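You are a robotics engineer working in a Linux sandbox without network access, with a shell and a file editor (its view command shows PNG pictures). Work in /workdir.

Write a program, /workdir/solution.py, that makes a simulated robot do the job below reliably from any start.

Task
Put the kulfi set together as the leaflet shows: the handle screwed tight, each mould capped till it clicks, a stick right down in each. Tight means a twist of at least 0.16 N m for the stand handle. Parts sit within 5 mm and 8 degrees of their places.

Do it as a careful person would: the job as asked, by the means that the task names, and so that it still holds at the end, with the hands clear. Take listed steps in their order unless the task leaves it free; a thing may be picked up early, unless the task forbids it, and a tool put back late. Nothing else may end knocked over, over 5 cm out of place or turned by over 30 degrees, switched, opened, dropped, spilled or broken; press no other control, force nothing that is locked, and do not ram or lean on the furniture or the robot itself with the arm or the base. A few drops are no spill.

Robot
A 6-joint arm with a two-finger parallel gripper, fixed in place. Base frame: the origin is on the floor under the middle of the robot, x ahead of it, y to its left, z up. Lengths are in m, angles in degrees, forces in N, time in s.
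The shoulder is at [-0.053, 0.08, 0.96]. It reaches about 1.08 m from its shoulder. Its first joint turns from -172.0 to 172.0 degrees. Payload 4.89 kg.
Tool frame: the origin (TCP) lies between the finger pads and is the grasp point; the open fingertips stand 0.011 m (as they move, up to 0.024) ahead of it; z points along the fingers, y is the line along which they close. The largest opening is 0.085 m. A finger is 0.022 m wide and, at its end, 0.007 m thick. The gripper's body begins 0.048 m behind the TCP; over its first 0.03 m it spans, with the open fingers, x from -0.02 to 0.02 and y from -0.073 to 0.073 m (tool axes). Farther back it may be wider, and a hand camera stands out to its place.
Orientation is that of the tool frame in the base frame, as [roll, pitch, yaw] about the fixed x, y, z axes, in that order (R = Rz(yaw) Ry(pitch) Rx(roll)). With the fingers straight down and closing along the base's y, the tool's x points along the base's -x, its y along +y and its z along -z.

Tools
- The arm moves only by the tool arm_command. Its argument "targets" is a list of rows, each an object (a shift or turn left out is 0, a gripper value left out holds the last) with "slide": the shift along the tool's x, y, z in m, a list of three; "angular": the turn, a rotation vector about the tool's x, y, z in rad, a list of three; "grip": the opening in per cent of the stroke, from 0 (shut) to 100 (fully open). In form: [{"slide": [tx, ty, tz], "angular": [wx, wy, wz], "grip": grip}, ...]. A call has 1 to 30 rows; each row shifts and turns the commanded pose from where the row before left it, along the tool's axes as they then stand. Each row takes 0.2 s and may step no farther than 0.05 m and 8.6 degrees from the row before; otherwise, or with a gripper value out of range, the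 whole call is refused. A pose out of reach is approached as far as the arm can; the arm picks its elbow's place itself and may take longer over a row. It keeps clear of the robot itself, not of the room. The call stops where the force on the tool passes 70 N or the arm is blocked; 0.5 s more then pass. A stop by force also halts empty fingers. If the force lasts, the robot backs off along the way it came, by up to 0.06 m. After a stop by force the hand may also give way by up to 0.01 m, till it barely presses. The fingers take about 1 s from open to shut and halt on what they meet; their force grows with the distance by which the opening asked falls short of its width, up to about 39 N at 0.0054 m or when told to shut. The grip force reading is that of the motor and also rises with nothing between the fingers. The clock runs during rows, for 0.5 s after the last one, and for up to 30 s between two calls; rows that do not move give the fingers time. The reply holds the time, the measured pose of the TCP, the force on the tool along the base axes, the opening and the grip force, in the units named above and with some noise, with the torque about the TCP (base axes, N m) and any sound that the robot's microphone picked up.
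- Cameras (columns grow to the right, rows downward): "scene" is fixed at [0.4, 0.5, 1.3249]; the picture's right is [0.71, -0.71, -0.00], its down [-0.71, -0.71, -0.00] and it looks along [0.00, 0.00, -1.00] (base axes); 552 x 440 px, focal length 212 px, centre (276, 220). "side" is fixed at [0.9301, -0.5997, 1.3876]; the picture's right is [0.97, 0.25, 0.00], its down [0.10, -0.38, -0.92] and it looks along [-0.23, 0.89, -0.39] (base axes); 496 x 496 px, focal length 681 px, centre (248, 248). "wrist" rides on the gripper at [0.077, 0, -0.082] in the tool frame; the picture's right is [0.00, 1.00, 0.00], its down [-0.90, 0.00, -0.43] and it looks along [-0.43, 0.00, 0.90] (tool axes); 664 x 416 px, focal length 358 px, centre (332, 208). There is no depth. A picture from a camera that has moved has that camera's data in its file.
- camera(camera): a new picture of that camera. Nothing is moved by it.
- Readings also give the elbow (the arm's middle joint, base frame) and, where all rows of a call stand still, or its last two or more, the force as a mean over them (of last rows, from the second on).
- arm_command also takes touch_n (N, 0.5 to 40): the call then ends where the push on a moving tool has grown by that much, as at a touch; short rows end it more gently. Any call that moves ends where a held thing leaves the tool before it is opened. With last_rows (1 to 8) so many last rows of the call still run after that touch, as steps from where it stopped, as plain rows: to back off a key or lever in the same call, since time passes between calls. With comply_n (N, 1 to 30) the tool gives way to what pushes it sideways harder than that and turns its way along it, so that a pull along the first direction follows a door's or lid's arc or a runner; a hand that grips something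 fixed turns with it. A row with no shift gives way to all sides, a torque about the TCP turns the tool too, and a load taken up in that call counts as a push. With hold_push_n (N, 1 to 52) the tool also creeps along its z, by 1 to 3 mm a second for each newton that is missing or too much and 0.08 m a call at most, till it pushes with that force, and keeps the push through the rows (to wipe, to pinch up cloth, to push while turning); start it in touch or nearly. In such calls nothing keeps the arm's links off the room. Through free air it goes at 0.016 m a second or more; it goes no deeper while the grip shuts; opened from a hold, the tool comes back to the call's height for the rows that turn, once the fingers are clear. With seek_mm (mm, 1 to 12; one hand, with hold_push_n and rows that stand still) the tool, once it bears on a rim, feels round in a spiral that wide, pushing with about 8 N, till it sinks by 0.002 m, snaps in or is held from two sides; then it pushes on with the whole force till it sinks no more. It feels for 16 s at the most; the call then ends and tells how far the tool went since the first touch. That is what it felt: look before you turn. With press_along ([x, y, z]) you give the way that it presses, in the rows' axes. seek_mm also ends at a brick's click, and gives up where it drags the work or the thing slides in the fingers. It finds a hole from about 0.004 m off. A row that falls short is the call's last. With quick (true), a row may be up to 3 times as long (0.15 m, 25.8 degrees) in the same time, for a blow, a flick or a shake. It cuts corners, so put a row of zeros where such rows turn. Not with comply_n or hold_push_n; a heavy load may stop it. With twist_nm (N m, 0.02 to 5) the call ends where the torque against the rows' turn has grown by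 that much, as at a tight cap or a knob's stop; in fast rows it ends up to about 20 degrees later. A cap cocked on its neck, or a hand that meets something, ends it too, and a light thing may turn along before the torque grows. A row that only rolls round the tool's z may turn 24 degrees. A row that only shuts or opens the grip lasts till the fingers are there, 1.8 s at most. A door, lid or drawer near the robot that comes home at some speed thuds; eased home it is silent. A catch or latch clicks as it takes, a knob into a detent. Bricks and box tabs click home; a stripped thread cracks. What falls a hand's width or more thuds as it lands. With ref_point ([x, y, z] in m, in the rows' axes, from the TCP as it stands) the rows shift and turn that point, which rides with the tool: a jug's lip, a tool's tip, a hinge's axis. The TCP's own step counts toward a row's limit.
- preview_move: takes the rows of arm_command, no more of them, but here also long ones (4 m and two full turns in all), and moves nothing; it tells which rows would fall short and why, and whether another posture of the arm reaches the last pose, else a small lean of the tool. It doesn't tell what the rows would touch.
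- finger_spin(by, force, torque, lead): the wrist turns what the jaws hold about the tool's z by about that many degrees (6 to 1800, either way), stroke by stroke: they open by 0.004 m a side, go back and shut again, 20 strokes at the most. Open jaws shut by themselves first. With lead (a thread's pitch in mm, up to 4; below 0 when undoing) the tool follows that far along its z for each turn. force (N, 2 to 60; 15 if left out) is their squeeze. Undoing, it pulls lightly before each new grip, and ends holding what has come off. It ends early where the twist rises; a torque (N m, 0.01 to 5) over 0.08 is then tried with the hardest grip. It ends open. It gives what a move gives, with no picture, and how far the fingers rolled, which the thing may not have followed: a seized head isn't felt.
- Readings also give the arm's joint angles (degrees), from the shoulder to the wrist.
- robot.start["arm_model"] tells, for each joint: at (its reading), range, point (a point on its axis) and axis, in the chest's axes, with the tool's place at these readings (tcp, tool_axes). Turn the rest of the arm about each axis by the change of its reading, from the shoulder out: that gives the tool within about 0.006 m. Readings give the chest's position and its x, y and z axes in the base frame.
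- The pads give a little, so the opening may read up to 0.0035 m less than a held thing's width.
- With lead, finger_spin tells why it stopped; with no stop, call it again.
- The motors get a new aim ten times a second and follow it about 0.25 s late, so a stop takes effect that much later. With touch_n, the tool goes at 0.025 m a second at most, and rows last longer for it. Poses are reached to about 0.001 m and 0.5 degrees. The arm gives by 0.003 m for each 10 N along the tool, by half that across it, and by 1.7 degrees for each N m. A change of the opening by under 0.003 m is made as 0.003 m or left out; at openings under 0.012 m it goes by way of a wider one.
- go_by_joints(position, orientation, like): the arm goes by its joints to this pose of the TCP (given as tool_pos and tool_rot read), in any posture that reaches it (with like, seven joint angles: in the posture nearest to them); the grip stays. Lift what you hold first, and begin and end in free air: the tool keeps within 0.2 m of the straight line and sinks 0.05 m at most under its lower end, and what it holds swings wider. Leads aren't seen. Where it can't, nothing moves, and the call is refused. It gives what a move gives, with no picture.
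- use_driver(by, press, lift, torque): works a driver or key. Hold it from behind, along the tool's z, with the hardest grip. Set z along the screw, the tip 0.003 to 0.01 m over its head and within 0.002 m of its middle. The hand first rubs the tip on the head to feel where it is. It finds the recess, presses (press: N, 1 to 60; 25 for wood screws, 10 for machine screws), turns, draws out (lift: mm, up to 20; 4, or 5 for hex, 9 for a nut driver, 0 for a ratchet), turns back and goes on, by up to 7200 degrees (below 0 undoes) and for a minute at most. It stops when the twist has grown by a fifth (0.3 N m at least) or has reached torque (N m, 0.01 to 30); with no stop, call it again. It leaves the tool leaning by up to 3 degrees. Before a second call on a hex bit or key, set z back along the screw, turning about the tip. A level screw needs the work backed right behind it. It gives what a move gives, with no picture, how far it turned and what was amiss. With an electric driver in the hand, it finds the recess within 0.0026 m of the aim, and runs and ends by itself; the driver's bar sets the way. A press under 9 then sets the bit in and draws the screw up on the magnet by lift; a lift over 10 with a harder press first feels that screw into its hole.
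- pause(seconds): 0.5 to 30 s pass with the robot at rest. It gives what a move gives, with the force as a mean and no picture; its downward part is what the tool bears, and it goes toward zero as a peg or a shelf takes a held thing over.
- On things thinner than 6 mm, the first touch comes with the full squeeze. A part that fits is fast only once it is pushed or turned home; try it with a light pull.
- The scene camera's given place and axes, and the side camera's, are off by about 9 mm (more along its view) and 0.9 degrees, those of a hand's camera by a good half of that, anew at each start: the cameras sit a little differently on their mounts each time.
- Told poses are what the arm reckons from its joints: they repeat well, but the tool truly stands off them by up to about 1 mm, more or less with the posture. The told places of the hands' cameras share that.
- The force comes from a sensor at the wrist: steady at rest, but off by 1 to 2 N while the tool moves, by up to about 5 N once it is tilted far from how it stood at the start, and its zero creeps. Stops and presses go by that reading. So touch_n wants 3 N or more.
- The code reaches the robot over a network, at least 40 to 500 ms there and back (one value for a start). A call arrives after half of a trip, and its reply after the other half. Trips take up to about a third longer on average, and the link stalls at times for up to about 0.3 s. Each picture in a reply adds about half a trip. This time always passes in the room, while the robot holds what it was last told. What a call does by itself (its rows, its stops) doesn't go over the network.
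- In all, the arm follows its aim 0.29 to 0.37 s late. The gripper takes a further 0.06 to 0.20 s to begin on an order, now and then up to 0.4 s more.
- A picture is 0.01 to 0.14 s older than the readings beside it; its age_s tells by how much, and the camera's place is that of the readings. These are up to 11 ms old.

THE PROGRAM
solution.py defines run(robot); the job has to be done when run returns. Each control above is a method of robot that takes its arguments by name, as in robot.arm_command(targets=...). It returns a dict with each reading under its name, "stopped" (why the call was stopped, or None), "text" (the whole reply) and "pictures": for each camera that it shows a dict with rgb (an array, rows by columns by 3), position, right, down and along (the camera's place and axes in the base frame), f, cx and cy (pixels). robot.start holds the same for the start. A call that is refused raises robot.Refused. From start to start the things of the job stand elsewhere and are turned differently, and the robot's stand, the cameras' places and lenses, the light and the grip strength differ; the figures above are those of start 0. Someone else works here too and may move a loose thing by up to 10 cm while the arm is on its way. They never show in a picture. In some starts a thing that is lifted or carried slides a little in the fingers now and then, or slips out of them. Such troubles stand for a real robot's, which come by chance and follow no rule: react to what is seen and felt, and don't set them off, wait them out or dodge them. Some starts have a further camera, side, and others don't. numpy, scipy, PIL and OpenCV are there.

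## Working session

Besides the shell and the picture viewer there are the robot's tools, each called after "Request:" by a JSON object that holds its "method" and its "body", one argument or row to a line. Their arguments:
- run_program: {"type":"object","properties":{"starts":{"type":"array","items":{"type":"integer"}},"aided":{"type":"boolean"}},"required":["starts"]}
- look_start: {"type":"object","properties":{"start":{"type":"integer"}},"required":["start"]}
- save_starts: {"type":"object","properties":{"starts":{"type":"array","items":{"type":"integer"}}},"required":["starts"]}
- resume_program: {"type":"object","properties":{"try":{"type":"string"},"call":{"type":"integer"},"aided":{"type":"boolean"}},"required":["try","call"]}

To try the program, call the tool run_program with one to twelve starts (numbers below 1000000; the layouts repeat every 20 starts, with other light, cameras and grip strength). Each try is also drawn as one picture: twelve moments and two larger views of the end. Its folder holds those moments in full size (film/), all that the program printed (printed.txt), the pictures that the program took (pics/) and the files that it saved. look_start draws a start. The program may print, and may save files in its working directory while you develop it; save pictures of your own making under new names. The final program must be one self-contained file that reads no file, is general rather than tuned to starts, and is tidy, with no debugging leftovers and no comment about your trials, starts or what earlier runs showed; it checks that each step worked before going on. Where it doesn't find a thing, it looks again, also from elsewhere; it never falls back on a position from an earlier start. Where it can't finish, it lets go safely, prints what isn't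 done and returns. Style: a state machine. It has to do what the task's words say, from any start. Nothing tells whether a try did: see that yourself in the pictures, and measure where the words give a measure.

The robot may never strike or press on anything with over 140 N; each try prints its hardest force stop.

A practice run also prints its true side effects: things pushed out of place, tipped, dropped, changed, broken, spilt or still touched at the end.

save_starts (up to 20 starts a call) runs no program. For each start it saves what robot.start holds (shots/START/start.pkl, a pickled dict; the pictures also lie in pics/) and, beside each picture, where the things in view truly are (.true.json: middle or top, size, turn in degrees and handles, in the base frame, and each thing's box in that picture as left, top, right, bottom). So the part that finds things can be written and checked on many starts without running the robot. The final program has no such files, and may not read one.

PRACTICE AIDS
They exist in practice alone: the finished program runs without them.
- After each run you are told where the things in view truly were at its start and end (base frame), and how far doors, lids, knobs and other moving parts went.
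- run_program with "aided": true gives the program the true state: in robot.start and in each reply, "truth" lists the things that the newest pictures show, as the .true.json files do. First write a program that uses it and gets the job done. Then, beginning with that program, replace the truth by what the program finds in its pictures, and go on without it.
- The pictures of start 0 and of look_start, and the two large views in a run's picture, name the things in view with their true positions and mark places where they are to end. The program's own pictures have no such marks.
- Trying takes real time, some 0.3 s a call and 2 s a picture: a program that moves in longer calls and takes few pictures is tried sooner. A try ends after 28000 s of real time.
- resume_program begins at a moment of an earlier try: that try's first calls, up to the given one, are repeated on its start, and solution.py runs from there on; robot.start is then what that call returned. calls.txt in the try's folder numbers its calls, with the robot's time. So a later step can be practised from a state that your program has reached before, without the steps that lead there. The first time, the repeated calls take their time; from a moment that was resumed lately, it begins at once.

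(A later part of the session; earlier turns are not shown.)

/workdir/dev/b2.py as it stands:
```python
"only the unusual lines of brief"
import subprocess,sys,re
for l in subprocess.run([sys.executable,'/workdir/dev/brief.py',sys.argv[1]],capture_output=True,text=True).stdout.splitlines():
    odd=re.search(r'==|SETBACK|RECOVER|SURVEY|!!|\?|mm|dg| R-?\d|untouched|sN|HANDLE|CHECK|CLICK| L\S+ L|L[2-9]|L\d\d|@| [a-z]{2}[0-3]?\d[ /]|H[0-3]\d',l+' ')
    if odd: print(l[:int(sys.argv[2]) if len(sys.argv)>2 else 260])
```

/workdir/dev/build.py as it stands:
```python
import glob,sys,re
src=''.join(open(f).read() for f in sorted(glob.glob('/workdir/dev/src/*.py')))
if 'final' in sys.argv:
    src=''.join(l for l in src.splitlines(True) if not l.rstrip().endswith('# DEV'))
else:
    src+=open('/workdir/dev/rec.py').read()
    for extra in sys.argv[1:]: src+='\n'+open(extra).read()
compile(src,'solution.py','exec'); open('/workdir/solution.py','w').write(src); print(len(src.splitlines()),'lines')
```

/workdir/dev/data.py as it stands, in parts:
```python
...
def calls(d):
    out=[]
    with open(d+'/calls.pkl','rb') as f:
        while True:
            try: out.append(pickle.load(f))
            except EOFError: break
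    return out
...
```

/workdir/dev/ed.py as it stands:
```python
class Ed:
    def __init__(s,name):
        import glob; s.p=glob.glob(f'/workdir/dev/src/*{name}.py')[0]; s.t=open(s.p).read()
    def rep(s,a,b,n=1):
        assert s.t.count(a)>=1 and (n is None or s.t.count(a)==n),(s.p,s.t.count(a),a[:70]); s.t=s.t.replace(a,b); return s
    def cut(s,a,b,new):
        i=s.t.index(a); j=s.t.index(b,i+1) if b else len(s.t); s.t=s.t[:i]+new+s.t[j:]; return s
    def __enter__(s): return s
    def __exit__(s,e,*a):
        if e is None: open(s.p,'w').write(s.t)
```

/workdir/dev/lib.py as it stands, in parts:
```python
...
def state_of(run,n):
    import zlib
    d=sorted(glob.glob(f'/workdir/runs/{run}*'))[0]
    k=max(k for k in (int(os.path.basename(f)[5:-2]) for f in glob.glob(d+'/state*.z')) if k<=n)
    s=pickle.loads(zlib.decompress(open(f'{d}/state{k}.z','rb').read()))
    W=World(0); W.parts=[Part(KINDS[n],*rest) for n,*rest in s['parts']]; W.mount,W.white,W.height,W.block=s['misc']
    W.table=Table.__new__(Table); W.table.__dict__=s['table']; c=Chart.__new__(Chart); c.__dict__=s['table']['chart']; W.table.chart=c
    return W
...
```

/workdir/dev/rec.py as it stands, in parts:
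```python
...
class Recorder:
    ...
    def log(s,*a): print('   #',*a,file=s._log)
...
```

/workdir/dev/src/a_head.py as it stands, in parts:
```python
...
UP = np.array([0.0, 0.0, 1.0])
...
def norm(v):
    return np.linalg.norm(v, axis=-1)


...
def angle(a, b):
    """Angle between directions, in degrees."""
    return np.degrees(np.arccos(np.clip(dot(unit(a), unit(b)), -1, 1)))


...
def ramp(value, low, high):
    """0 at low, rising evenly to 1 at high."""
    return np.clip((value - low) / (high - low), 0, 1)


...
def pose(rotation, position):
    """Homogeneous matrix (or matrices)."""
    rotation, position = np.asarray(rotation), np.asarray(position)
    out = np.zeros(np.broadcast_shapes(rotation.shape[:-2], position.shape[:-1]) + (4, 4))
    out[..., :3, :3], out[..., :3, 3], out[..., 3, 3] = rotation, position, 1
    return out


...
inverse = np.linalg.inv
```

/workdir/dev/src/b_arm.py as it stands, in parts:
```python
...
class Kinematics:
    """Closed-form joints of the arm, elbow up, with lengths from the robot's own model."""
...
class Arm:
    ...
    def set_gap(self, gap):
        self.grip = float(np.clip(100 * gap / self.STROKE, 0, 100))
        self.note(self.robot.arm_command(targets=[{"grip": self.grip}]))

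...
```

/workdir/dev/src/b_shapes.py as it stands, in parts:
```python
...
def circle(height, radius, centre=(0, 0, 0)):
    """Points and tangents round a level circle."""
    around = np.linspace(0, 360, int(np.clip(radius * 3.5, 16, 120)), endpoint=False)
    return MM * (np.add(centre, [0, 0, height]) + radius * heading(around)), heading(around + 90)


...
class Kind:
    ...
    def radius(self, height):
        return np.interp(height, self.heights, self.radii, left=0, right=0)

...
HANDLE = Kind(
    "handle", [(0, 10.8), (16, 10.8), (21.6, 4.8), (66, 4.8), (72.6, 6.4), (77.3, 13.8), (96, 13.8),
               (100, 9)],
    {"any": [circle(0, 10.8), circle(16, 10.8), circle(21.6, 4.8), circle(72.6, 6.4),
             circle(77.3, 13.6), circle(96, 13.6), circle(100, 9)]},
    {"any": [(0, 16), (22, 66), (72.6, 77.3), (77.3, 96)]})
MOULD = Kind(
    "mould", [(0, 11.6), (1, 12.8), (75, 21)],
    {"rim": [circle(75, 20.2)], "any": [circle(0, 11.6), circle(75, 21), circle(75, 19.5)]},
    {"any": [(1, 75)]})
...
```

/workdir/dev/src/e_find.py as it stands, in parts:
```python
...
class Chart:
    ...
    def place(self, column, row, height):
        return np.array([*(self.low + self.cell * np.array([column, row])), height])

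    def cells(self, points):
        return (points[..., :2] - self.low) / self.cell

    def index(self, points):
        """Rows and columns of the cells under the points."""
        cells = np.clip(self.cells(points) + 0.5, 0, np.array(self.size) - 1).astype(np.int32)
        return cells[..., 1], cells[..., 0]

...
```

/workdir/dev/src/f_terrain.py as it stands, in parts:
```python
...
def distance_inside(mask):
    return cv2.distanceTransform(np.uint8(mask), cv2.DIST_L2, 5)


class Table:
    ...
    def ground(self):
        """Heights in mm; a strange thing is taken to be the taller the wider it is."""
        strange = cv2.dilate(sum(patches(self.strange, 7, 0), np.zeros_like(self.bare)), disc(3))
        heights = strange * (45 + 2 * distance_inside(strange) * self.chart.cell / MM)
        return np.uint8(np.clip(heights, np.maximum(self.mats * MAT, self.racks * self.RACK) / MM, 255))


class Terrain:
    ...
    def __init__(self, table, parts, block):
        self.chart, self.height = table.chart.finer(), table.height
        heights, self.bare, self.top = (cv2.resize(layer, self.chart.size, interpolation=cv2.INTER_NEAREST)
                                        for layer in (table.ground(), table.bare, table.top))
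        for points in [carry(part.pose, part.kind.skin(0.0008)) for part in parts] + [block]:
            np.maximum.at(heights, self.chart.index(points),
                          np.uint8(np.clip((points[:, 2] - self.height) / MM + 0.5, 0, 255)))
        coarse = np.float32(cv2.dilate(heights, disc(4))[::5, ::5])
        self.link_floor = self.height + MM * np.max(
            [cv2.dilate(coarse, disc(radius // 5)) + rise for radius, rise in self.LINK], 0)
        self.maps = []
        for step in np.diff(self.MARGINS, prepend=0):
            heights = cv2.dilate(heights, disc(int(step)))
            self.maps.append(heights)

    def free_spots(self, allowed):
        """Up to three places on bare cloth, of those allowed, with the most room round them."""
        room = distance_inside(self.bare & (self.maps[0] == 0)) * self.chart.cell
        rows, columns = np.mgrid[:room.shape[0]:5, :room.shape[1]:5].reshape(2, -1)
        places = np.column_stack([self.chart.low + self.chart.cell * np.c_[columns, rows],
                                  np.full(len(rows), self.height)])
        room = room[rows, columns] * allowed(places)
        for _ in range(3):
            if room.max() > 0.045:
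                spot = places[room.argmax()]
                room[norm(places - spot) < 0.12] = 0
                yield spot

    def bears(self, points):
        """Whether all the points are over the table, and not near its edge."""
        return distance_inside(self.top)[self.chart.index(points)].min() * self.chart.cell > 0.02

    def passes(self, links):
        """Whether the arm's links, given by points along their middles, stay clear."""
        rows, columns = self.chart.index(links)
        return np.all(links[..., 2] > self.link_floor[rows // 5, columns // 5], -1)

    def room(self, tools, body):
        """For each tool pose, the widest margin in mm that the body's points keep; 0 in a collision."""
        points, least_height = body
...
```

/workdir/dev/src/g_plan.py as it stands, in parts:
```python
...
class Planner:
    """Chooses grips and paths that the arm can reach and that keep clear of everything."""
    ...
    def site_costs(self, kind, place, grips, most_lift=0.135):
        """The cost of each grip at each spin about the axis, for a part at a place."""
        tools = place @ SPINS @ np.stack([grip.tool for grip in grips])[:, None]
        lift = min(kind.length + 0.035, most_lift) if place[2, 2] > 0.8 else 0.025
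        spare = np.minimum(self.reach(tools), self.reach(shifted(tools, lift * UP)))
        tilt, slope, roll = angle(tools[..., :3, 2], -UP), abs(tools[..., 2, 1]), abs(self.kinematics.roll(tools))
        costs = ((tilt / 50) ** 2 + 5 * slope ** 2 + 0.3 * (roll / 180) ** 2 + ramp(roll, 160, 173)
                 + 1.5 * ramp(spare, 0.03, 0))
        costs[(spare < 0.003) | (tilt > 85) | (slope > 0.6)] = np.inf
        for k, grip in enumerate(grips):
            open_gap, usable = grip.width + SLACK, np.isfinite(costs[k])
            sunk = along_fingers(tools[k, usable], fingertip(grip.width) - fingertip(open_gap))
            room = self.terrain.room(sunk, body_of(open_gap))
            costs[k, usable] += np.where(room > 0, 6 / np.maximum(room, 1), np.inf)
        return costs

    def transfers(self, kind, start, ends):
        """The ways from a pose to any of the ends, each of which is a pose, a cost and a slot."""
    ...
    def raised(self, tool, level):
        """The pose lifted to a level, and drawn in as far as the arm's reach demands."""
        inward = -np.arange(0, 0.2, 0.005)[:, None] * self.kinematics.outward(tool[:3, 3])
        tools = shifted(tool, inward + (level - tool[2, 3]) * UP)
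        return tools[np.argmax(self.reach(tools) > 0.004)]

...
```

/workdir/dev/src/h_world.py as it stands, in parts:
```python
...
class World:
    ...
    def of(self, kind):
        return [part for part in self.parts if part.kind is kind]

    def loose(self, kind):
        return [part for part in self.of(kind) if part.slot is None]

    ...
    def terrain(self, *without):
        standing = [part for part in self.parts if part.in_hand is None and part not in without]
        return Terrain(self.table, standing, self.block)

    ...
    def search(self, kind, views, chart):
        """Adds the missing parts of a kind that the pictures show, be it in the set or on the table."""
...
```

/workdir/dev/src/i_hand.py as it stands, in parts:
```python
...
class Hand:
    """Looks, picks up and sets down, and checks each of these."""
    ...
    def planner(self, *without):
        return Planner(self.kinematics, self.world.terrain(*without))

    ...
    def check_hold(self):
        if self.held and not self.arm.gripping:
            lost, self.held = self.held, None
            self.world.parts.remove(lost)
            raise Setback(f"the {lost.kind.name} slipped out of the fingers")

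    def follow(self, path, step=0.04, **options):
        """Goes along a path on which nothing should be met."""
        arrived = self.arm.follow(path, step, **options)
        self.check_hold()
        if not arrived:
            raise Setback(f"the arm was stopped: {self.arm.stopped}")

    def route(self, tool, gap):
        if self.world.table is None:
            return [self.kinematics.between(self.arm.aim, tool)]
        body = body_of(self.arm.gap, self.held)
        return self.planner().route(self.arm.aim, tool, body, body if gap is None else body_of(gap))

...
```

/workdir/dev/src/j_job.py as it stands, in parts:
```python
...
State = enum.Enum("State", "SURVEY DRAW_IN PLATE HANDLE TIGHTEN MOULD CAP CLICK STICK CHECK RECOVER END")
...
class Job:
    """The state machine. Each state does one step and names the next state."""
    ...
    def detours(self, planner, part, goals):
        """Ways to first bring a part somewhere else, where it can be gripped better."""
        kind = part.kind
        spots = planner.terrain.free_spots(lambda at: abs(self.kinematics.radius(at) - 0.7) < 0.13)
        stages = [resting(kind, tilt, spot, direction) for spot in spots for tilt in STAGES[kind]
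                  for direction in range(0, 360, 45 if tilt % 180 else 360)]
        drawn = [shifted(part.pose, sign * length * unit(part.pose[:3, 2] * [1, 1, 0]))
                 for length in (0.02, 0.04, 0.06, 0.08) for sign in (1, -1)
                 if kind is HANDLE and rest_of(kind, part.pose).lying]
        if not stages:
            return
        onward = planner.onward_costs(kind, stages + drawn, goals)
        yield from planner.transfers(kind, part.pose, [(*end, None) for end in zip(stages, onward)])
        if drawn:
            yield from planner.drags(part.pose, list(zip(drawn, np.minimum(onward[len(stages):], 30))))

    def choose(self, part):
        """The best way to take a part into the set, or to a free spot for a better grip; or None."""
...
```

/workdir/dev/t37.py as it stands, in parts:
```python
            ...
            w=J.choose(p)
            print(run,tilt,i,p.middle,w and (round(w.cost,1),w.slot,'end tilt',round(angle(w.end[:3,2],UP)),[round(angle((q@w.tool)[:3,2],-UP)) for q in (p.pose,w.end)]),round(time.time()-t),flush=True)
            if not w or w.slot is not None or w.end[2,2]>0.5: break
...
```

```bash
cd /workdir/dev; export OMP_NUM_THREADS=1 OPENBLAS_NUM_THREADS=1; python b2.py 020 | cut -c1-240 | head -120; grep -n "STATE HANDLE" -A60 /workdir/runs/020_start201/log.txt | cut -c1-230 | head -110
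```

```text
== 020_start200
0 SURVEY h0.7602 [stand 1:19] pl5 [plate 1:26] [handle 1:14@88] [mould 6:19,18,17,17,16,8@83] [cap 6:15,15,13,13,13,13] [stick 6:19,16,16,14,14,12]
68 HANDLE ha39/6 c2.8 s0 w28 p50 t38>50 ha44 ha49 H53 pl73 L0.1 ha58
102 MOULD mo55 c8.8 sN w42 p110 t26>26 mo61 mo66 H49 L-1.0 pl59 ca67 ca62 ca62 ca60 mo15 mo15/4 mo24 mo15/6 mo11/3 [mould 1:2@84]
379 STICK c0.8 s1 w7 p5 t5>5 st62 st58 H68/2mm ca58 L-1.3 st63
441 CHECK ca61/2 st74/2
== 020_start201
0 SURVEY h0.7593 [stand 1:23] pl4 [plate 1:24] [handle 1:18@93] [mould 6:22,21,21,19,19,7@84] [cap 6:17,17,16,16,15,13] [stick 6:20,18,14,13,11,8]
68 HANDLE ha54/2 c10.3 sN w28 p105 t16>17 ha50 ha48 H53 L0.5 pl60 ca67 ca60 ca60 ha14/2 [handle 1:18@87]
97 HANDLE ha44 c2.7 s0 w10 p50 t37>50 ha36 ha48 !!110:ed in row 4: the held thing left the tool; the commanded pose is now the measured one thud <SETBACK the handle slipped out of the fingers>
110 RECOVER !!111: 3  [0.4426, 0.5269, 0.9606] j6 -1.7 F [0.0, -0.7, -1.1] Mz -0.04 g 0.0 24.7 t 232.3  thud ha17 [handle 1:]
119 SURVEY ha15/2 [handle 1:] [handle 1:] [handle 1:]
187 SURVEY ha16/2 [handle 1:] [handle 1:] [handle 1:] [handle 1:]
266 SURVEY ha12/4 [handle 1:] [handle 1:]
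323 SURVEY ha16 [handle 1:] [handle 1:] [handle 1:] [handle 1:]
== 020_start202
0 SURVEY h0.7610 [stand 1:27] pl4/6 [plate 1:26] [handle 1:22@82] [mould 6:29,28,27,27,26,25] [cap 6:22,20,20,19,19,17] [stick 6:20,20,20,19,18,18]
87 HANDLE ha50/4 c2.4 s0 w28 p55 t27>55 ha48 ha53 H62 pl71 L0.2 ha58
423 STICK c0.8 s5 w7 p0 t0>0 st58 st56 H74/2mm ca65 L0.2 st68
438 CHECK
== 020_start205
0 SURVEY h0.7613 [stand 1:19] pl4/2 [plate 1:22] [handle 1:11@82] [mould 6:19,17,17,16,14,14] [cap 6:20,17,14,14,14,14] [stick 6:17,16,15,14,13,11]
68 HANDLE ha45 c6.8 s0 w28 p85 t12>85 ha43 ha46 H44 ? <SETBACK the handle can't be set down as it is held>
85 RECOVER H47 L0.1
102 HANDLE ha44 c8.4 s0 w10 p75 t19>75 ha36 ha46 H44 pl70 L0.4 ha37
447 CHECK
== 020_start206
0 SURVEY h0.7603 [stand 1:19] pl3/4 [plate 1:25] [handle 1:7@88] [mould 6:17,15,15,14,14,9@84] [cap 6:15,14,13,13,12,12] [stick 6:17,17,16,13,12,12]
62 HANDLE ha38/3 c4.0 s0 w10 p75 t17>75 ha43 ha40 H44 ? L-0.5 ha58
407 CHECK
91:   # STATE HANDLE
92-69 arm_command 2  [0.4877, 0.6646, 0.8988] j6 15.8 F [0.1, 0.3, 0.4] Mz -0.02 g 0.0428 0.0 t 140.4  
93-70 arm_command 7  [0.3562, 0.8457, 0.8986] j6 59.5 F [0.0, 0.0, 0.3] Mz 0.01 g 0.0428 0.0 t 142.7  
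94-71 camera 
95-72 arm_command 2  [0.3567, 0.8453, 0.9169] j6 59.5 F [-0.2, 0.2, 0.6] Mz -0.01 g 0.0428 0.1 t 144.6  
96-73 arm_command 16  [0.3525, 0.8408, 0.9175] j6 -60.5 F [-0.1, -0.3, 0.7] Mz 0.0 g 0.0428 0.1 t 148.7  
97-74 camera 
98-   # refit handle None 2 0.5391430633954473 [ 0.388 -1.022  1.457] [-0.18   0.652 -0.009]
99-   # way handle [0.36  0.865 0.776] cost 10.265810361108848 slot None width 0.027600000000000003 pitch 105.00000000000001 tilts [16.26969088502441, 16.99999999999999]
100-75 arm_command 10  [0.3835, 0.8787, 0.9175] j6 4.6 F [-0.5, -0.3, 0.0] Mz -0.04 g 0.0428 0.1 t 172.0  
101-76 arm_command 1  [0.3835, 0.8788, 0.9176] j6 4.6 F [-0.4, -0.5, 0.4] Mz -0.04 g 0.0367 0.1 t 173.3  
102-77 arm_command 4  [0.3838, 0.8787, 0.8341] j6 4.6 F [-0.4, -0.3, 0.4] Mz -0.02 g 0.0367 0.0 t 174.9  
103-78 camera 
104-   # refit handle None 1 0.49838220950498985 [ 0.148  0.104 -0.112] [-0.225 -0.216 -0.016]
105-79 arm_command 11 {'touch_n': 4} [0.3805, 0.8919, 0.791] j6 5.2 F [-0.8, -0.4, 0.9] Mz -0.03 g 0.0367 0.0 t 178.4  
106-   # reached handle [-0.235  0.115  0.18 ]
107-80 camera 
108-   # refit handle None 1 0.4816529106143945 [-0.01  -0.136  0.403] [ 0.002  0.241 -0.001]
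109-81 arm_command 1  [0.3805, 0.8918, 0.7911] j6 5.2 F [-0.9, -0.9, 1.3] Mz -0.02 g 0.0275 33.0 t 180.6  
110-82 arm_command 3  [0.3805, 0.892, 0.8111] j6 5.2 F [-0.8, 0.0, -0.8] Mz -0.05 g 0.0275 32.4 t 182.1  
111-83 arm_command 3  [0.3809, 0.8915, 0.8672] j6 5.1 F [-0.5, -0.5, -0.5] Mz -0.03 g 0.0275 33.0 t 183.7  
112-84 arm_command 10  [0.4674, 0.5524, 0.8661] j6 -2.8 F [-0.4, -0.2, 0.8] Mz 0.0 g 0.0275 32.3 t 186.5  
113-85 arm_command 3  [0.4678, 0.5533, 0.8209] j6 -2.8 F [-0.2, -0.6, 0.1] Mz 0.03 g 0.0275 32.7 t 188.0  
114-86 camera 
115-   # held handle [0.511 0.526 0.526] [ 0.149  0.118 -0.814] [0.034 0.32  0.013]
116-   # offer [0. 0. 0.]
117-87 arm_command 2  [0.4682, 0.5536, 0.8004] j6 -2.8 F [-0.6, -0.1, 0.2] Mz -0.01 g 0.0275 32.9 t 189.8  
118-88 arm_command 5 {'touch_n': 5.0} [0.4683, 0.5537, 0.791] j6 -2.8 F [-0.4, -0.5, 2.1] Mz 0.02 g 0.0275 32.4 t 191.4 stopped in row 4: the force on the tool changed by as much as was asked; the commanded pose now lies on the ro
119-   # lowered handle 5.0 True [ 0.246 -0.01   0.465]
120-89 arm_command 1  [0.4683, 0.5537, 0.791] j6 -2.8 F [-0.2, -0.5, 1.5] Mz 0.03 g 0.0372 0.2 t 192.7  
121-90 arm_command 4  [0.4582, 0.5439, 0.8337] j6 -2.8 F [0.1, 0.1, 0.7] Mz 0.0 g 0.0372 0.0 t 194.4  
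122-91 arm_command 5  [0.4579, 0.5437, 0.9741] j6 -2.8 F [-0.1, -0.2, 0.0] Mz 0.0 g 0.0372 0.0 t 196.3  
123-92 arm_command 10  [0.4537, 0.5101, 0.9741] j6 -72.0 F [0.0, -0.2, 0.3] Mz 0.01 g 0.0372 0.0 t 199.2  
124-93 camera 
125-94 arm_command 10  [0.4289, 0.5162, 0.9737] j6 -0.2 F [-0.2, -0.5, 0.5] Mz 0.01 g 0.0372 0.1 t 202.6  
126-95 camera 
127-96 arm_command 10  [0.426, 0.541, 0.9737] j6 71.8 F [0.0, -0.9, 0.0] Mz 0.0 g 0.0372 0.1 t 206.0  
128-97 camera 
129-   # refit plate 0 3 0.6049942127784557 [-0.25   0.426 -0.048] [-0.08   0.04  -0.011]
130-   # refit cap None 3 0.6675082287367571 [ 0.503 -0.584 -0.746] [-2.395 -1.959  0.034]
131-   # refit cap None 3 0.5989759506156795 [ 0.686 -0.324 -0.558] [-1.195 -2.174  0.042]
132-   # refit cap None 3 0.6043833047390114 [ 0.626 -0.749 -1.009] [-3.323 -1.852  0.097]
133-   # refit handle 0 3 0.13811915275246917 [ 1.463 -1.064 -0.145] [ 0.037  0.007 -0.001]
134-   # search handle 1 [(0.18, 87, array([0.445, 0.531, 0.772]))]
135:   # STATE HANDLE
136-98 arm_command 4  [0.4488, 0.5295, 0.8981] j6 59.6 F [-0.4, -0.6, 0.1] Mz 0.01 g 0.0372 0.1 t 210.3  
137-99 camera 
138-100 arm_command 16  [0.4438, 0.5344, 0.8979] j6 -59.5 F [-0.3, -0.4, 0.2] Mz 0.01 g 0.0372 0.1 t 214.9  
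139-101 camera 
140-   # refit handle None 2 0.44475244142598136 [ 0.652  0.076 -0.896] [-0.263 -0.016  0.005]
141-   # way handle [0.446 0.531 0.771] cost 2.710964742713802 slot 0 width 0.0096 pitch 50.0 tilts [37.44622852727399, 50.00000000000001]
142-102 arm_command 10  [0.4628, 0.5477, 0.8983] j6 -1.4 F [-0.1, -1.0, -0.7] Mz -0.04 g 0.0372 0.1 t 219.2  
143-103 arm_command 1  [0.4628, 0.5476, 0.8982] j6 -1.4 F [0.0, -1.0, -0.8] Mz -0.05 g 0.0185 0.0 t 220.7  
144-104 arm_command 4  [0.4628, 0.5475, 0.8231] j6 -1.4 F [0.5, -0.7, -0.8] Mz -0.06 g 0.0185 0.1 t 222.3  
145-105 camera 
146-   # refit handle None 1 0.3631747557934602 [-0.671 -1.162  0.414] [-0.244  0.402  0.014]
147-106 arm_command 11 {'touch_n': 4} [0.4421, 0.5271, 0.7867] j6 -1.7 F [0.3, -0.5, -0.3] Mz -0.01 g 0.0185 0.1 t 225.8  
148-   # reached handle [-0.378 -0.15  -0.355]
149-107 camera 
150-   # refit handle None 1 0.4819393974016627 [0.011 0.568 0.45 ] [ 0.446  0.351 -0.011]
151-108 arm_command 1  [0.4421, 0.5271, 0.7868] j6 -1.7 F [0.2, -0.6, 0.1] Mz -0.02 g 0.0105 32.2 t 227.8  
152-109 arm_command 3  [0.4425, 0.5272, 0.8071] j6 -1.7 F [0.5, -0.7, -2.3] Mz -0.07 g 0.0105 32.8 t 229.3  
153-110 arm_command 4  [0.4428, 0.527, 0.8993] j6 -1.7 F [0.6, -0.9, -1.4] Mz -0.08 g 0.0 24.3 t 230.8 stopped in row 4: the held thing left the tool; the commanded pose is now the measured one thud
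154-   # SETBACK the handle slipped out of the fingers
155-   # STATE RECOVER
156-111 arm_command 3  [0.4426, 0.5269, 0.9606] j6 -1.7 F [0.0, -0.7, -1.1] Mz -0.04 g 0.0 24.7 t 232.3  thud
157-112 arm_command 11  [0.4503, 0.5062, 0.9609] j6 -72.0 F [-0.3, -0.4, 0.5] Mz 0.0 g 0.0 24.6 t 235.3  
158-113 camera 
159-114 arm_command 10  [0.4264, 0.5122, 0.9603] j6 0.0 F [-0.1, -0.4, -0.2] Mz 0.01 g 0.0 24.1 t 238.8  
160-115 arm_command 2  [0.4264, 0.5121, 0.9602] j6 -0.1 F [0.1, -0.6, -0.1] Mz 0.0 g 0.0 24.9 t 240.0  
161-116 camera 
162-117 arm_command 2  [0.4264, 0.5121, 0.9602] j6 -0.1 F [-0.2, -0.4, -0.2] Mz 0.01 g 0.0 24.1 t 241.9  
163-118 arm_command 10  [0.4231, 0.5378, 0.9601] j6 71.9 F [-0.3, -0.8, 0.6] Mz 0.02 g 0.0 24.5 t 244.7  
164-119 camera 
165-   # refit plate 0 3 0.5859572233114694 [ 0.01   0.164 -0.327] [ 0.022  0.025 -0.039]
166-   # refit cap None 3 0.6807989055205313 [-0.044  0.142  0.059] [ 0.61   0.313 -0.001]
167-   # refit cap None 3 0.6564421086658339 [ 0.062  0.107 -0.299] [-0.217  0.178 -0.003]
168-   # refit handle 0 3 0.16579449679650568 [ 0.815 -0.686 -0.052] [0.026 0.007 0.   ]
169-   # search handle 1 []
170-   # STATE SURVEY
171-120 arm_command 5  [0.4232, 0.5377, 1.1192] j6 71.8 F [-0.2, -0.6, -0.2] Mz 0.0 g 0.0 24.1 t 248.8  
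172-121 arm_command 14  [0.004, 0.5769, 1.1191] j6 13.2 F [0.1, -0.7, 0.2] Mz 0.02 g 0.0 24.1 t 252.5  
173-122 camera 
174-123 arm_command 6  [0.1854, 0.566, 1.119] j6 12.8 F [-0.8, -0.4, 0.7] Mz 0.02 g 0.0 24.0 t 255.0  
175-124 camera 
176-125 arm_command 2  [0.185, 0.5661, 1.1189] j6 12.9 F [-0.6, -0.5, 0.4] Mz 0.02 g 0.0 24.7 t 256.8  
177-126 arm_command 6  [0.3532, 0.5, 1.1191] j6 13.2 F [-0.2, -0.2, 0.3] Mz 0.02 g 0.0 24.2 t 258.9  
178-127 camera 
179-128 arm_command 6  [0.4945, 0.3841, 1.1194] j6 12.9 F [-0.6, -0.5, 0.3] Mz 0.01 g 0.0 24.8 t 261.5  
180-129 camera 
181-130 arm_command 6  [0.5909, 0.231, 1.1194] j6 12.7 F [-0.2, -0.1, 0.6] Mz 0.02 g 0.0 23.7 t 264.1  
182-131 camera 
183-132 arm_command 6  [0.6367, 0.0558, 1.1196] j6 13.1 F [-0.7, -0.3, 0.6] Mz 0.02 g 0.0 24.0 t 266.8  
184-133 camera 
185-134 arm_command 6  [0.626, -0.1252, 1.1197] j6 13.0 F [-0.1, -0.3, 0.3] Mz 0.01 g 0.0 24.4 t 269.3  
186-135 arm_command 2  [0.626, -0.1251, 1.1198] j6 13.0 F [-0.3, -0.1, 0.3] Mz 0.0 g 0.0 24.7 t 270.6  
187-136 camera 
188-   # busy [ 95.543  77.51   59.618  41.484  23.523   5.536 -12.454] [ 5.345  7.448 10.484 10.463 13.177  5.606  4.289]
189-137 arm_command 11  [0.7484, 0.1283, 1.1192] j6 110.1 F [-0.1, -0.8, 0.2] Mz 0.04 g 0.0 24.4 t 274.3  
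190-138 arm_command 2  [0.748, 0.1281, 1.099] j6 110.0 F [-0.2, -0.5, 0.9] Mz 0.03 g 0.0 24.8 t 275.5  
191-139 camera 
192-140 arm_command 2  [0.748, 0.1281, 1.099] j6 110.0 F [-0.1, -0.3, 0.7] Mz 0.03 g 0.0 24.0 t 277.3  
193-141 arm_command 8  [0.663, 0.3551, 1.1003] j6 110.2 F [0.0, -0.8, 0.4] Mz 0.02 g 0.0 24.5 t 279.7  
194-142 camera 
195-143 arm_command 8  [0.504, 0.54, 1.1002] j6 109.9 F [0.3, -0.6, 0.6] Mz 0.0 g 0.0 24.2 t 282.9  
```

View /workdir/runs/020_start201/film.png

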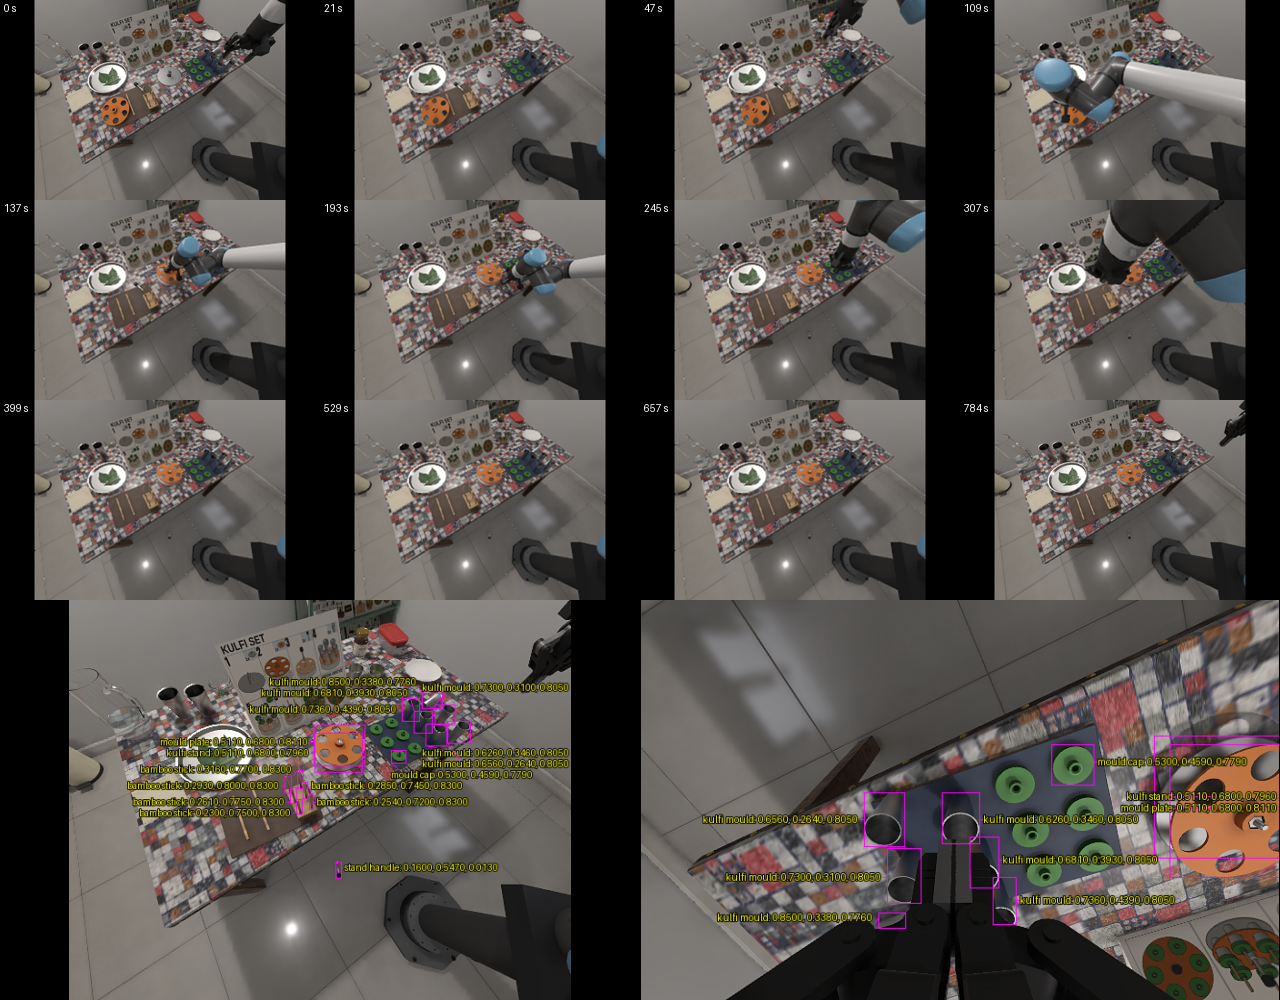

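```bash
cd /workdir/dev; export OMP_NUM_THREADS=1 OPENBLAS_NUM_THREADS=1; cat > slips.py <<'E'
import glob,re,os
for d in sorted(glob.glob('/workdir/runs/0*')):
    if not os.path.exists(d+'/log.txt') or int(d[14:17])<8: continue
    L=open(d+'/log.txt').read().splitlines(); lifts=0; out=[]; kind=''; z0=None
    for i,l in enumerate(L):
        if l.startswith('   # way'): lifts+=1; kind=l.split()[2]
        if l.startswith('   # reached'): j=i
        if 'slipped' in l and not any('DROP' in x for x in L[i-6:i]):
            P=[re.search(r'\[([-\d.]+), ([-\d.]+), ([-\d.]+)\]',x) for x in L[j:i] if not x.startswith('   #') and 'arm_c' in x]
            P=[[float(a) for a in p.groups()] for p in P if p]
            out.append((lifts,kind,'dz %.3f'%(P[-1][2]-P[0][2]),'dxy %.3f'%((P[-1][0]-P[0][0])**2+(P[-1][1]-P[0][1])**2)**.5,len(P),'thud' in L[i-1]))
    print(d[14:],lifts,out)
E
python slips.py
```

```text
008_start13 0 []
008_start8 0 []
009_start100 0 []
009_start101 0 []
009_start102 0 []
009_start103 0 []
009_start104 0 []
009_start105 0 []
009_start106 0 []
009_start107 0 []
009_start108 0 []
009_start109 0 []
010_start110 0 []
010_start111 0 []
010_start112 0 []
010_start113 0 []
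010_start114 0 []
010_start115 0 []
010_start116 0 []
010_start117 0 []
010_start118 0 []
010_start119 0 []
011_start120 20 []
012_start122 21 []
013_start125 21 []
013_start128 1 []
013_start133 1 []
013_start140 23 []
015_start131 20 []
015_start134 27 [(23, 'stick', 'dz 0.018', 'dxy 0.000', 2, False), (24, 'stick', 'dz 0.018', 'dxy 0.001', 2, False), (25, 'stick', 'dz 0.019', 'dxy 0.000', 2, False), (26, 'stick', 'dz 0.019', 'dxy 0.000', 2, False), (27, 'stick', 'dz 0.019', 'dxy 0.000', 2, False)]
015_start136 21 []
015_start138 22 []
015_start148 25 [(12, 'cap', 'dz 0.124', 'dxy 0.000', 3, False), (17, 'cap', 'dz 0.134', 'dxy 0.173', 4, True)]
015_start153 23 []
017_start161 21 []
017_start163 21 [(1, 'plate', 'dz 0.020', 'dxy 0.000', 2, False)]
017_start164 20 []
017_start166 2 []
017_start167 20 []
017_start169 20 []
018_start166 0 []
018_start170 23 [(1, 'plate', 'dz 0.099', 'dxy 0.000', 3, False), (11, 'cap', 'dz 0.020', 'dxy 0.000', 2, False), (17, 'stick', 'dz 0.127', 'dxy 0.001', 3, False)]
018_start172 22 []
018_start174 2 [(1, 'plate', 'dz 0.130', 'dxy 0.000', 3, True)]
018_start175 21 []
018_start177 24 [(1, 'plate', 'dz 0.130', 'dxy 0.001', 3, False), (22, 'stick', 'dz 0.128', 'dxy 0.000', 3, False)]
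018_start179 0 []
019_start183 20 []
019_start186 29 []
019_start191 16 []
019_start194 17 []
019_start199 10 []
020_start200 21 []
020_start201 3 [(3, 'handle', 'dz 0.112', 'dxy 0.001', 3, True)]
020_start202 20 []
020_start205 21 []
020_start206 20 []
```

```bash
cd /workdir/dev; export OMP_NUM_THREADS=1 OPENBLAS_NUM_THREADS=1; cat > t40.py <<'E'
from lib import *
ims=[]
for run in ['020_start200','020_start201','020_start202','020_start205','020_start206','019_start194']:
    W=state_of(run,70); C=calls('/workdir/runs/'+run); K=Kinematics(C[0][2]); T=W.terrain()
    h=T.maps[0]; im=np.zeros(h.shape+(3,),np.uint8); im[T.top>0]=(60,60,60); im[T.bare>0]=(60,140,60); im[h>0]=np.c_[np.full((h>0).sum(),80),np.full((h>0).sum(),80),np.clip(100+h[h>0].astype(int)*2,0,255)]
    b=T.chart.cells(K.base)
    for r in (0.57,0.83,0.93): cv2.circle(im,(int(b[0]),int(b[1])),int(r*1000),(255,255,0),2)
    for s in T.free_spots(lambda at: abs(K.radius(at)-0.7)<0.13):
        c=T.chart.cells(s); cv2.circle(im,(int(c[0]),int(c[1])),20,(255,255,255),-1)
    c=T.chart.cells(np.array([-0.3,-0.1,0])); A=np.array([[.4,0,-.4*c[0]],[0,.4,-.4*c[1]]])
    ims.append(cv2.warpAffine(im,A,(600,560))[::-1])
cv2.imwrite('/workdir/v/s.png',np.vstack([np.hstack(ims[:3]),np.hstack(ims[3:])]))
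E
python t40.py
```

```text
(no output)
```

View /workdir/v/s.png

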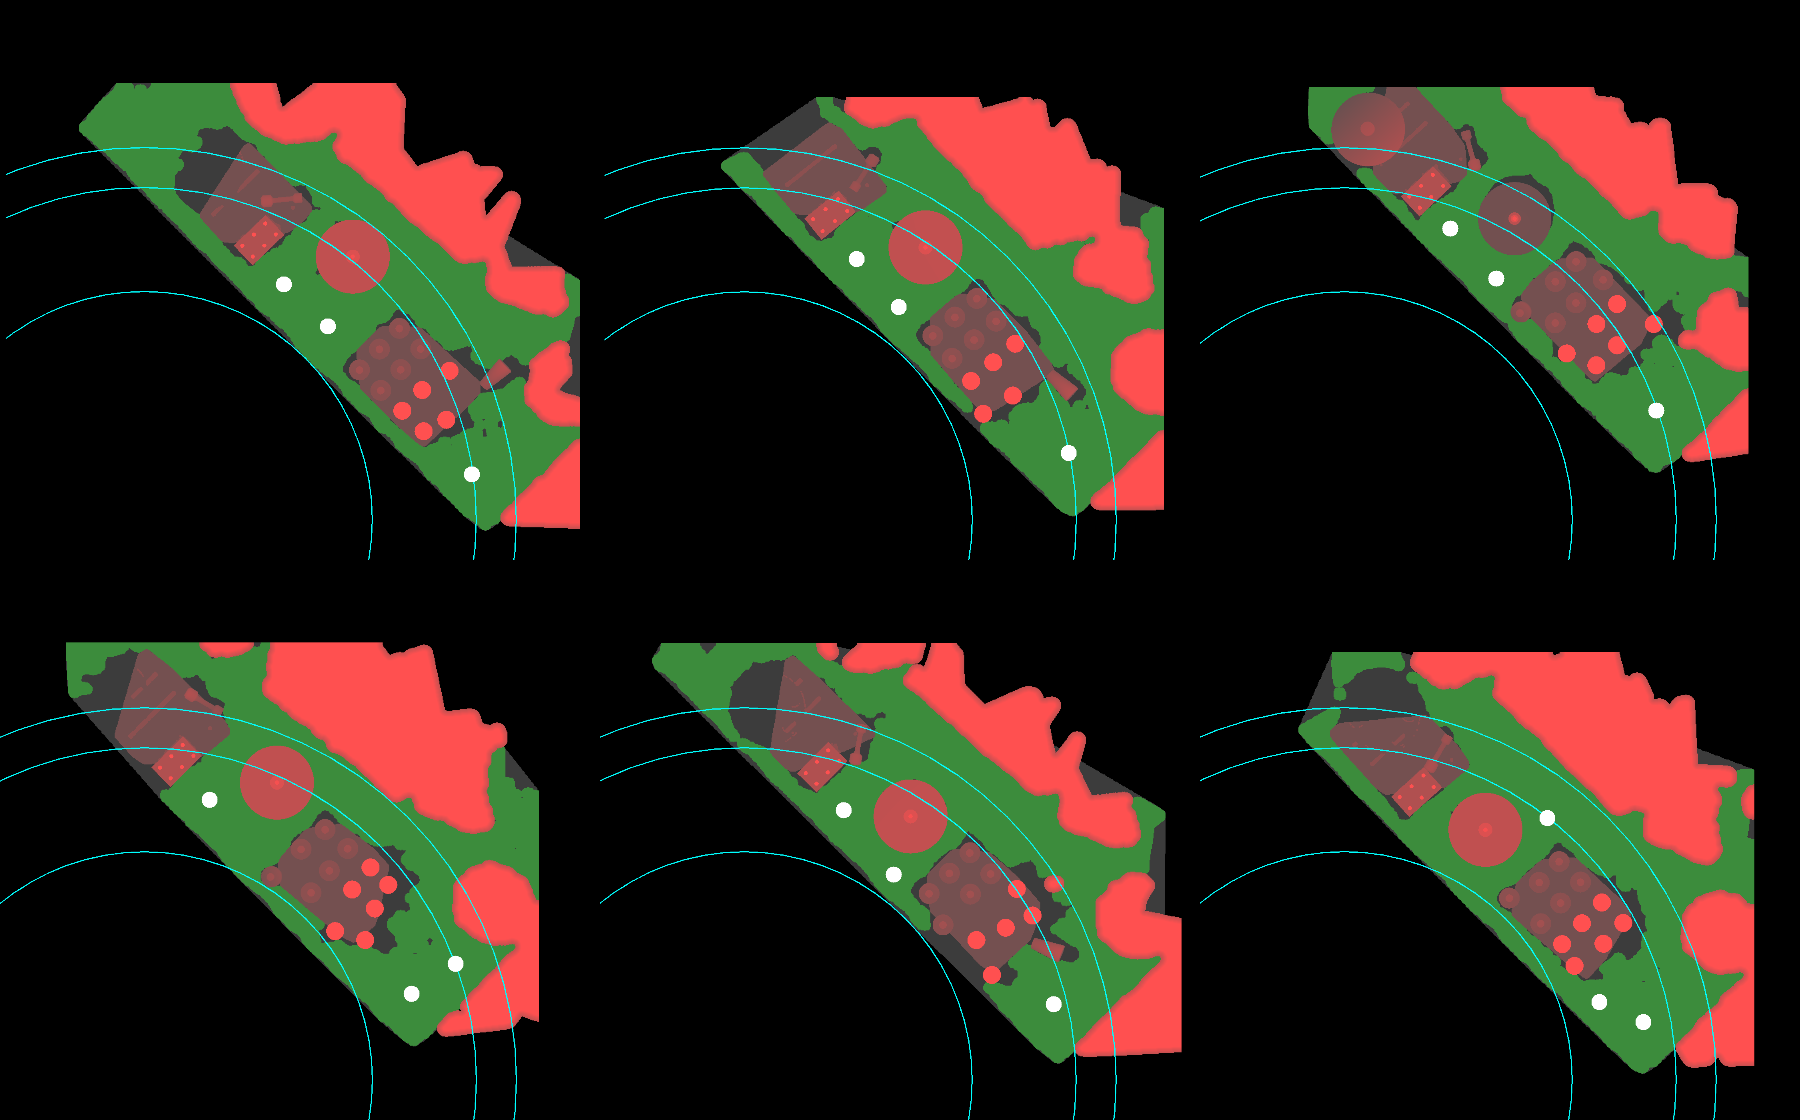

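```bash
cd /workdir/dev; export OMP_NUM_THREADS=1 OPENBLAS_NUM_THREADS=1; cp -r src src_bak2; python - <<'E'
from ed import *
with Ed('terrain') as e:
    e.rep('''        heights, self.bare, self.top = (cv2.resize(layer, self.chart.size, interpolation=cv2.INTER_NEAREST)
                                        for layer in (table.ground(), table.bare, table.top))
''','''        inland = distance_inside(table.top) * table.chart.cell      # how far the table's edge is
        heights, self.bare, self.inland = (cv2.resize(layer, self.chart.size, interpolation=cv2.INTER_NEAREST)
                                           for layer in (table.ground(), table.bare, inland))
''')
    e.cut("    def free_spots(","    def passes(",'''    def free_spots(self, allowed):
        """Up to four places on bare cloth, of those allowed, with room round them and far from the edge."""
        room = distance_inside(self.bare & (self.maps[0] == 0)) * self.chart.cell
        merit = (room > 0.045) * (np.minimum(room, 0.08) + 0.3 * np.minimum(self.inland, 0.16))
        rows, columns = np.mgrid[:room.shape[0]:5, :room.shape[1]:5].reshape(2, -1)
        places = np.column_stack([self.chart.low + self.chart.cell * np.c_[columns, rows],
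                                  np.full(len(rows), self.height)])
        merit = merit[rows, columns] * allowed(places)
        for _ in range(4):
            if merit.any():
                spot = places[merit.argmax()]
                merit[norm(places - spot) < 0.12] = 0
                yield spot

    def bears(self, points):
        """Whether all the points are over the table, and not near its edge."""
        return self.inland[self.chart.index(points)].min() > 0.02

    def exposure(self, place):
        """From 0 to 1, how near the table's edge a part at this pose lies, or would get if it rolled."""
        ends = place[:3, 3] + np.outer([-0.1, 0.1], np.cross(place[:3, 2], UP))
        return ramp(self.inland[self.chart.index(ends)].min(), 0.15, 0)

''')
with Ed('job') as e:
    e.rep("abs(self.kinematics.radius(at) - 0.7) < 0.13","abs(self.kinematics.radius(at) - 0.71) < 0.14")
    e.rep('''        yield from planner.transfers(kind, part.pose, [(*end, None) for end in zip(stages, onward)])
''','''        yield from planner.transfers(kind, part.pose, [
            (stage, cost + 3 * planner.terrain.exposure(stage) - 1, None) for stage, cost in zip(stages, onward)])
''')
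with Ed('plan') as e: e.rep("(tilt > 85)","(tilt > 88)")
E
cat > x3.py <<'E'
# dev experiment: let parts fall as they are lifted, to see the recovery
import os as _os
_cfg=eval(open('/workdir/dev/drops.txt').read()); _k=int(_os.getcwd().split('start')[-1].split('_')[0]); _rng=np.random.default_rng(_k+_cfg.get('seed',0))
_left=collections.Counter(_cfg['drops']); _offer=Hand.offer; _done=[0]
def offer(self,end,seat,support=None):
    part=self.held
    if support and _left[part.kind.name]>0 and sum(p.slot is not None for p in self.world.of(part.kind))>=_cfg['drops'][part.kind.name]-_left[part.kind.name] and _rng.random()<_cfg.get('p',1):
        _left[part.kind.name]-=1
        tool=end@inverse(part.in_hand); legs=self.route(self.planner().raised(tool,tool[2,3]+seat.depth+seat.hover),None)
        f=_rng.uniform(*_cfg.get('f',(0.2,1.2))); self.follow(legs[0][:max(2,int(f*len(legs[0])))])
        if f>1 and len(legs)>1: self.follow(legs[1][:max(2,int((f-1)*2*len(legs[1])))])
        LOG('DROP',part.kind.name,round(f,2),round((self.arm.pose@part.in_hand-self.origin)[2,3],3))
        self.arm.set_gap(self.arm.gap+0.008); self.robot.pause(seconds=1); self.arm.set_gap(0); self.check_hold()
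    return _offer(self,end,seat,support)
Hand.offer=offer
_next=Job.next_state
def next_state(self):
    s=_next(self)
    return State.END if s.name==_cfg.get('stop') else s
Job.next_state=next_state
PATIENCE=_cfg.get('patience',PATIENCE)
E
echo "dict(drops=dict(mould=5),stop='CAP',patience=5)" > drops.txt; python build.py x3.py
cat > t41.py <<'E'
from lib import *
import types
for run,n,kind in [('020_start201',70,HANDLE),('020_start200',103,MOULD),('020_start205',70,HANDLE)]:
    W=state_of(run,n); C=calls('/workdir/runs/'+run); K=Kinematics(C[0][2])
    J=Job.__new__(Job); J.world=W; J.kinematics=K; J.tried=collections.Counter(); J.hand=types.SimpleNamespace(planner=lambda *w:Planner(K,W.terrain(*w)))
    p=min(W.loose(kind),key=lambda p:p.pose[2,2]); t=time.time()
    for i in range(3):
        w=J.choose(p); T=W.terrain()
        print(run,i,p.middle,w and (round(w.cost,1),w.slot,'end tilt',round(angle(w.end[:3,2],UP)),[round(angle((q@w.tool)[:3,2],-UP)) for q in (p.pose,w.end)],T.exposure(w.end),T.inland[T.chart.index(w.end[:3,3])]),round(time.time()-t),flush=True)
        if not w or w.slot is not None: break
        p.pose=w.end
E
python t41.py
```

```text
2035 lines
020_start201 0 [0.359 0.866 0.775] (np.float64(12.1), None, 'end tilt', 88, [13, 17], np.float32(0.24270777), np.float32(0.18200012)) 25
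020_start201 1 [0.875 0.201 0.772] (np.float64(2.8), 0, 'end tilt', 0, [43, 45], np.float32(0.0), np.float32(0.22680017)) 26
020_start200 0 [0.934 0.359 0.776] (np.float64(8.1), None, 'end tilt', 84, [22, 21], np.float32(4.092852e-05), np.float32(0.15076905)) 5
020_start200 1 [0.538 0.488 0.777] (np.float64(2.9), 0, 'end tilt', 0, [29, 55], np.float32(0.0), np.float32(0.21560015)) 5
020_start205 0 [0.208 0.943 0.78 ] (np.float64(6.1), 0, 'end tilt', 0, [18, 80], np.float32(0.0), np.float32(0.23520018)) 0
```

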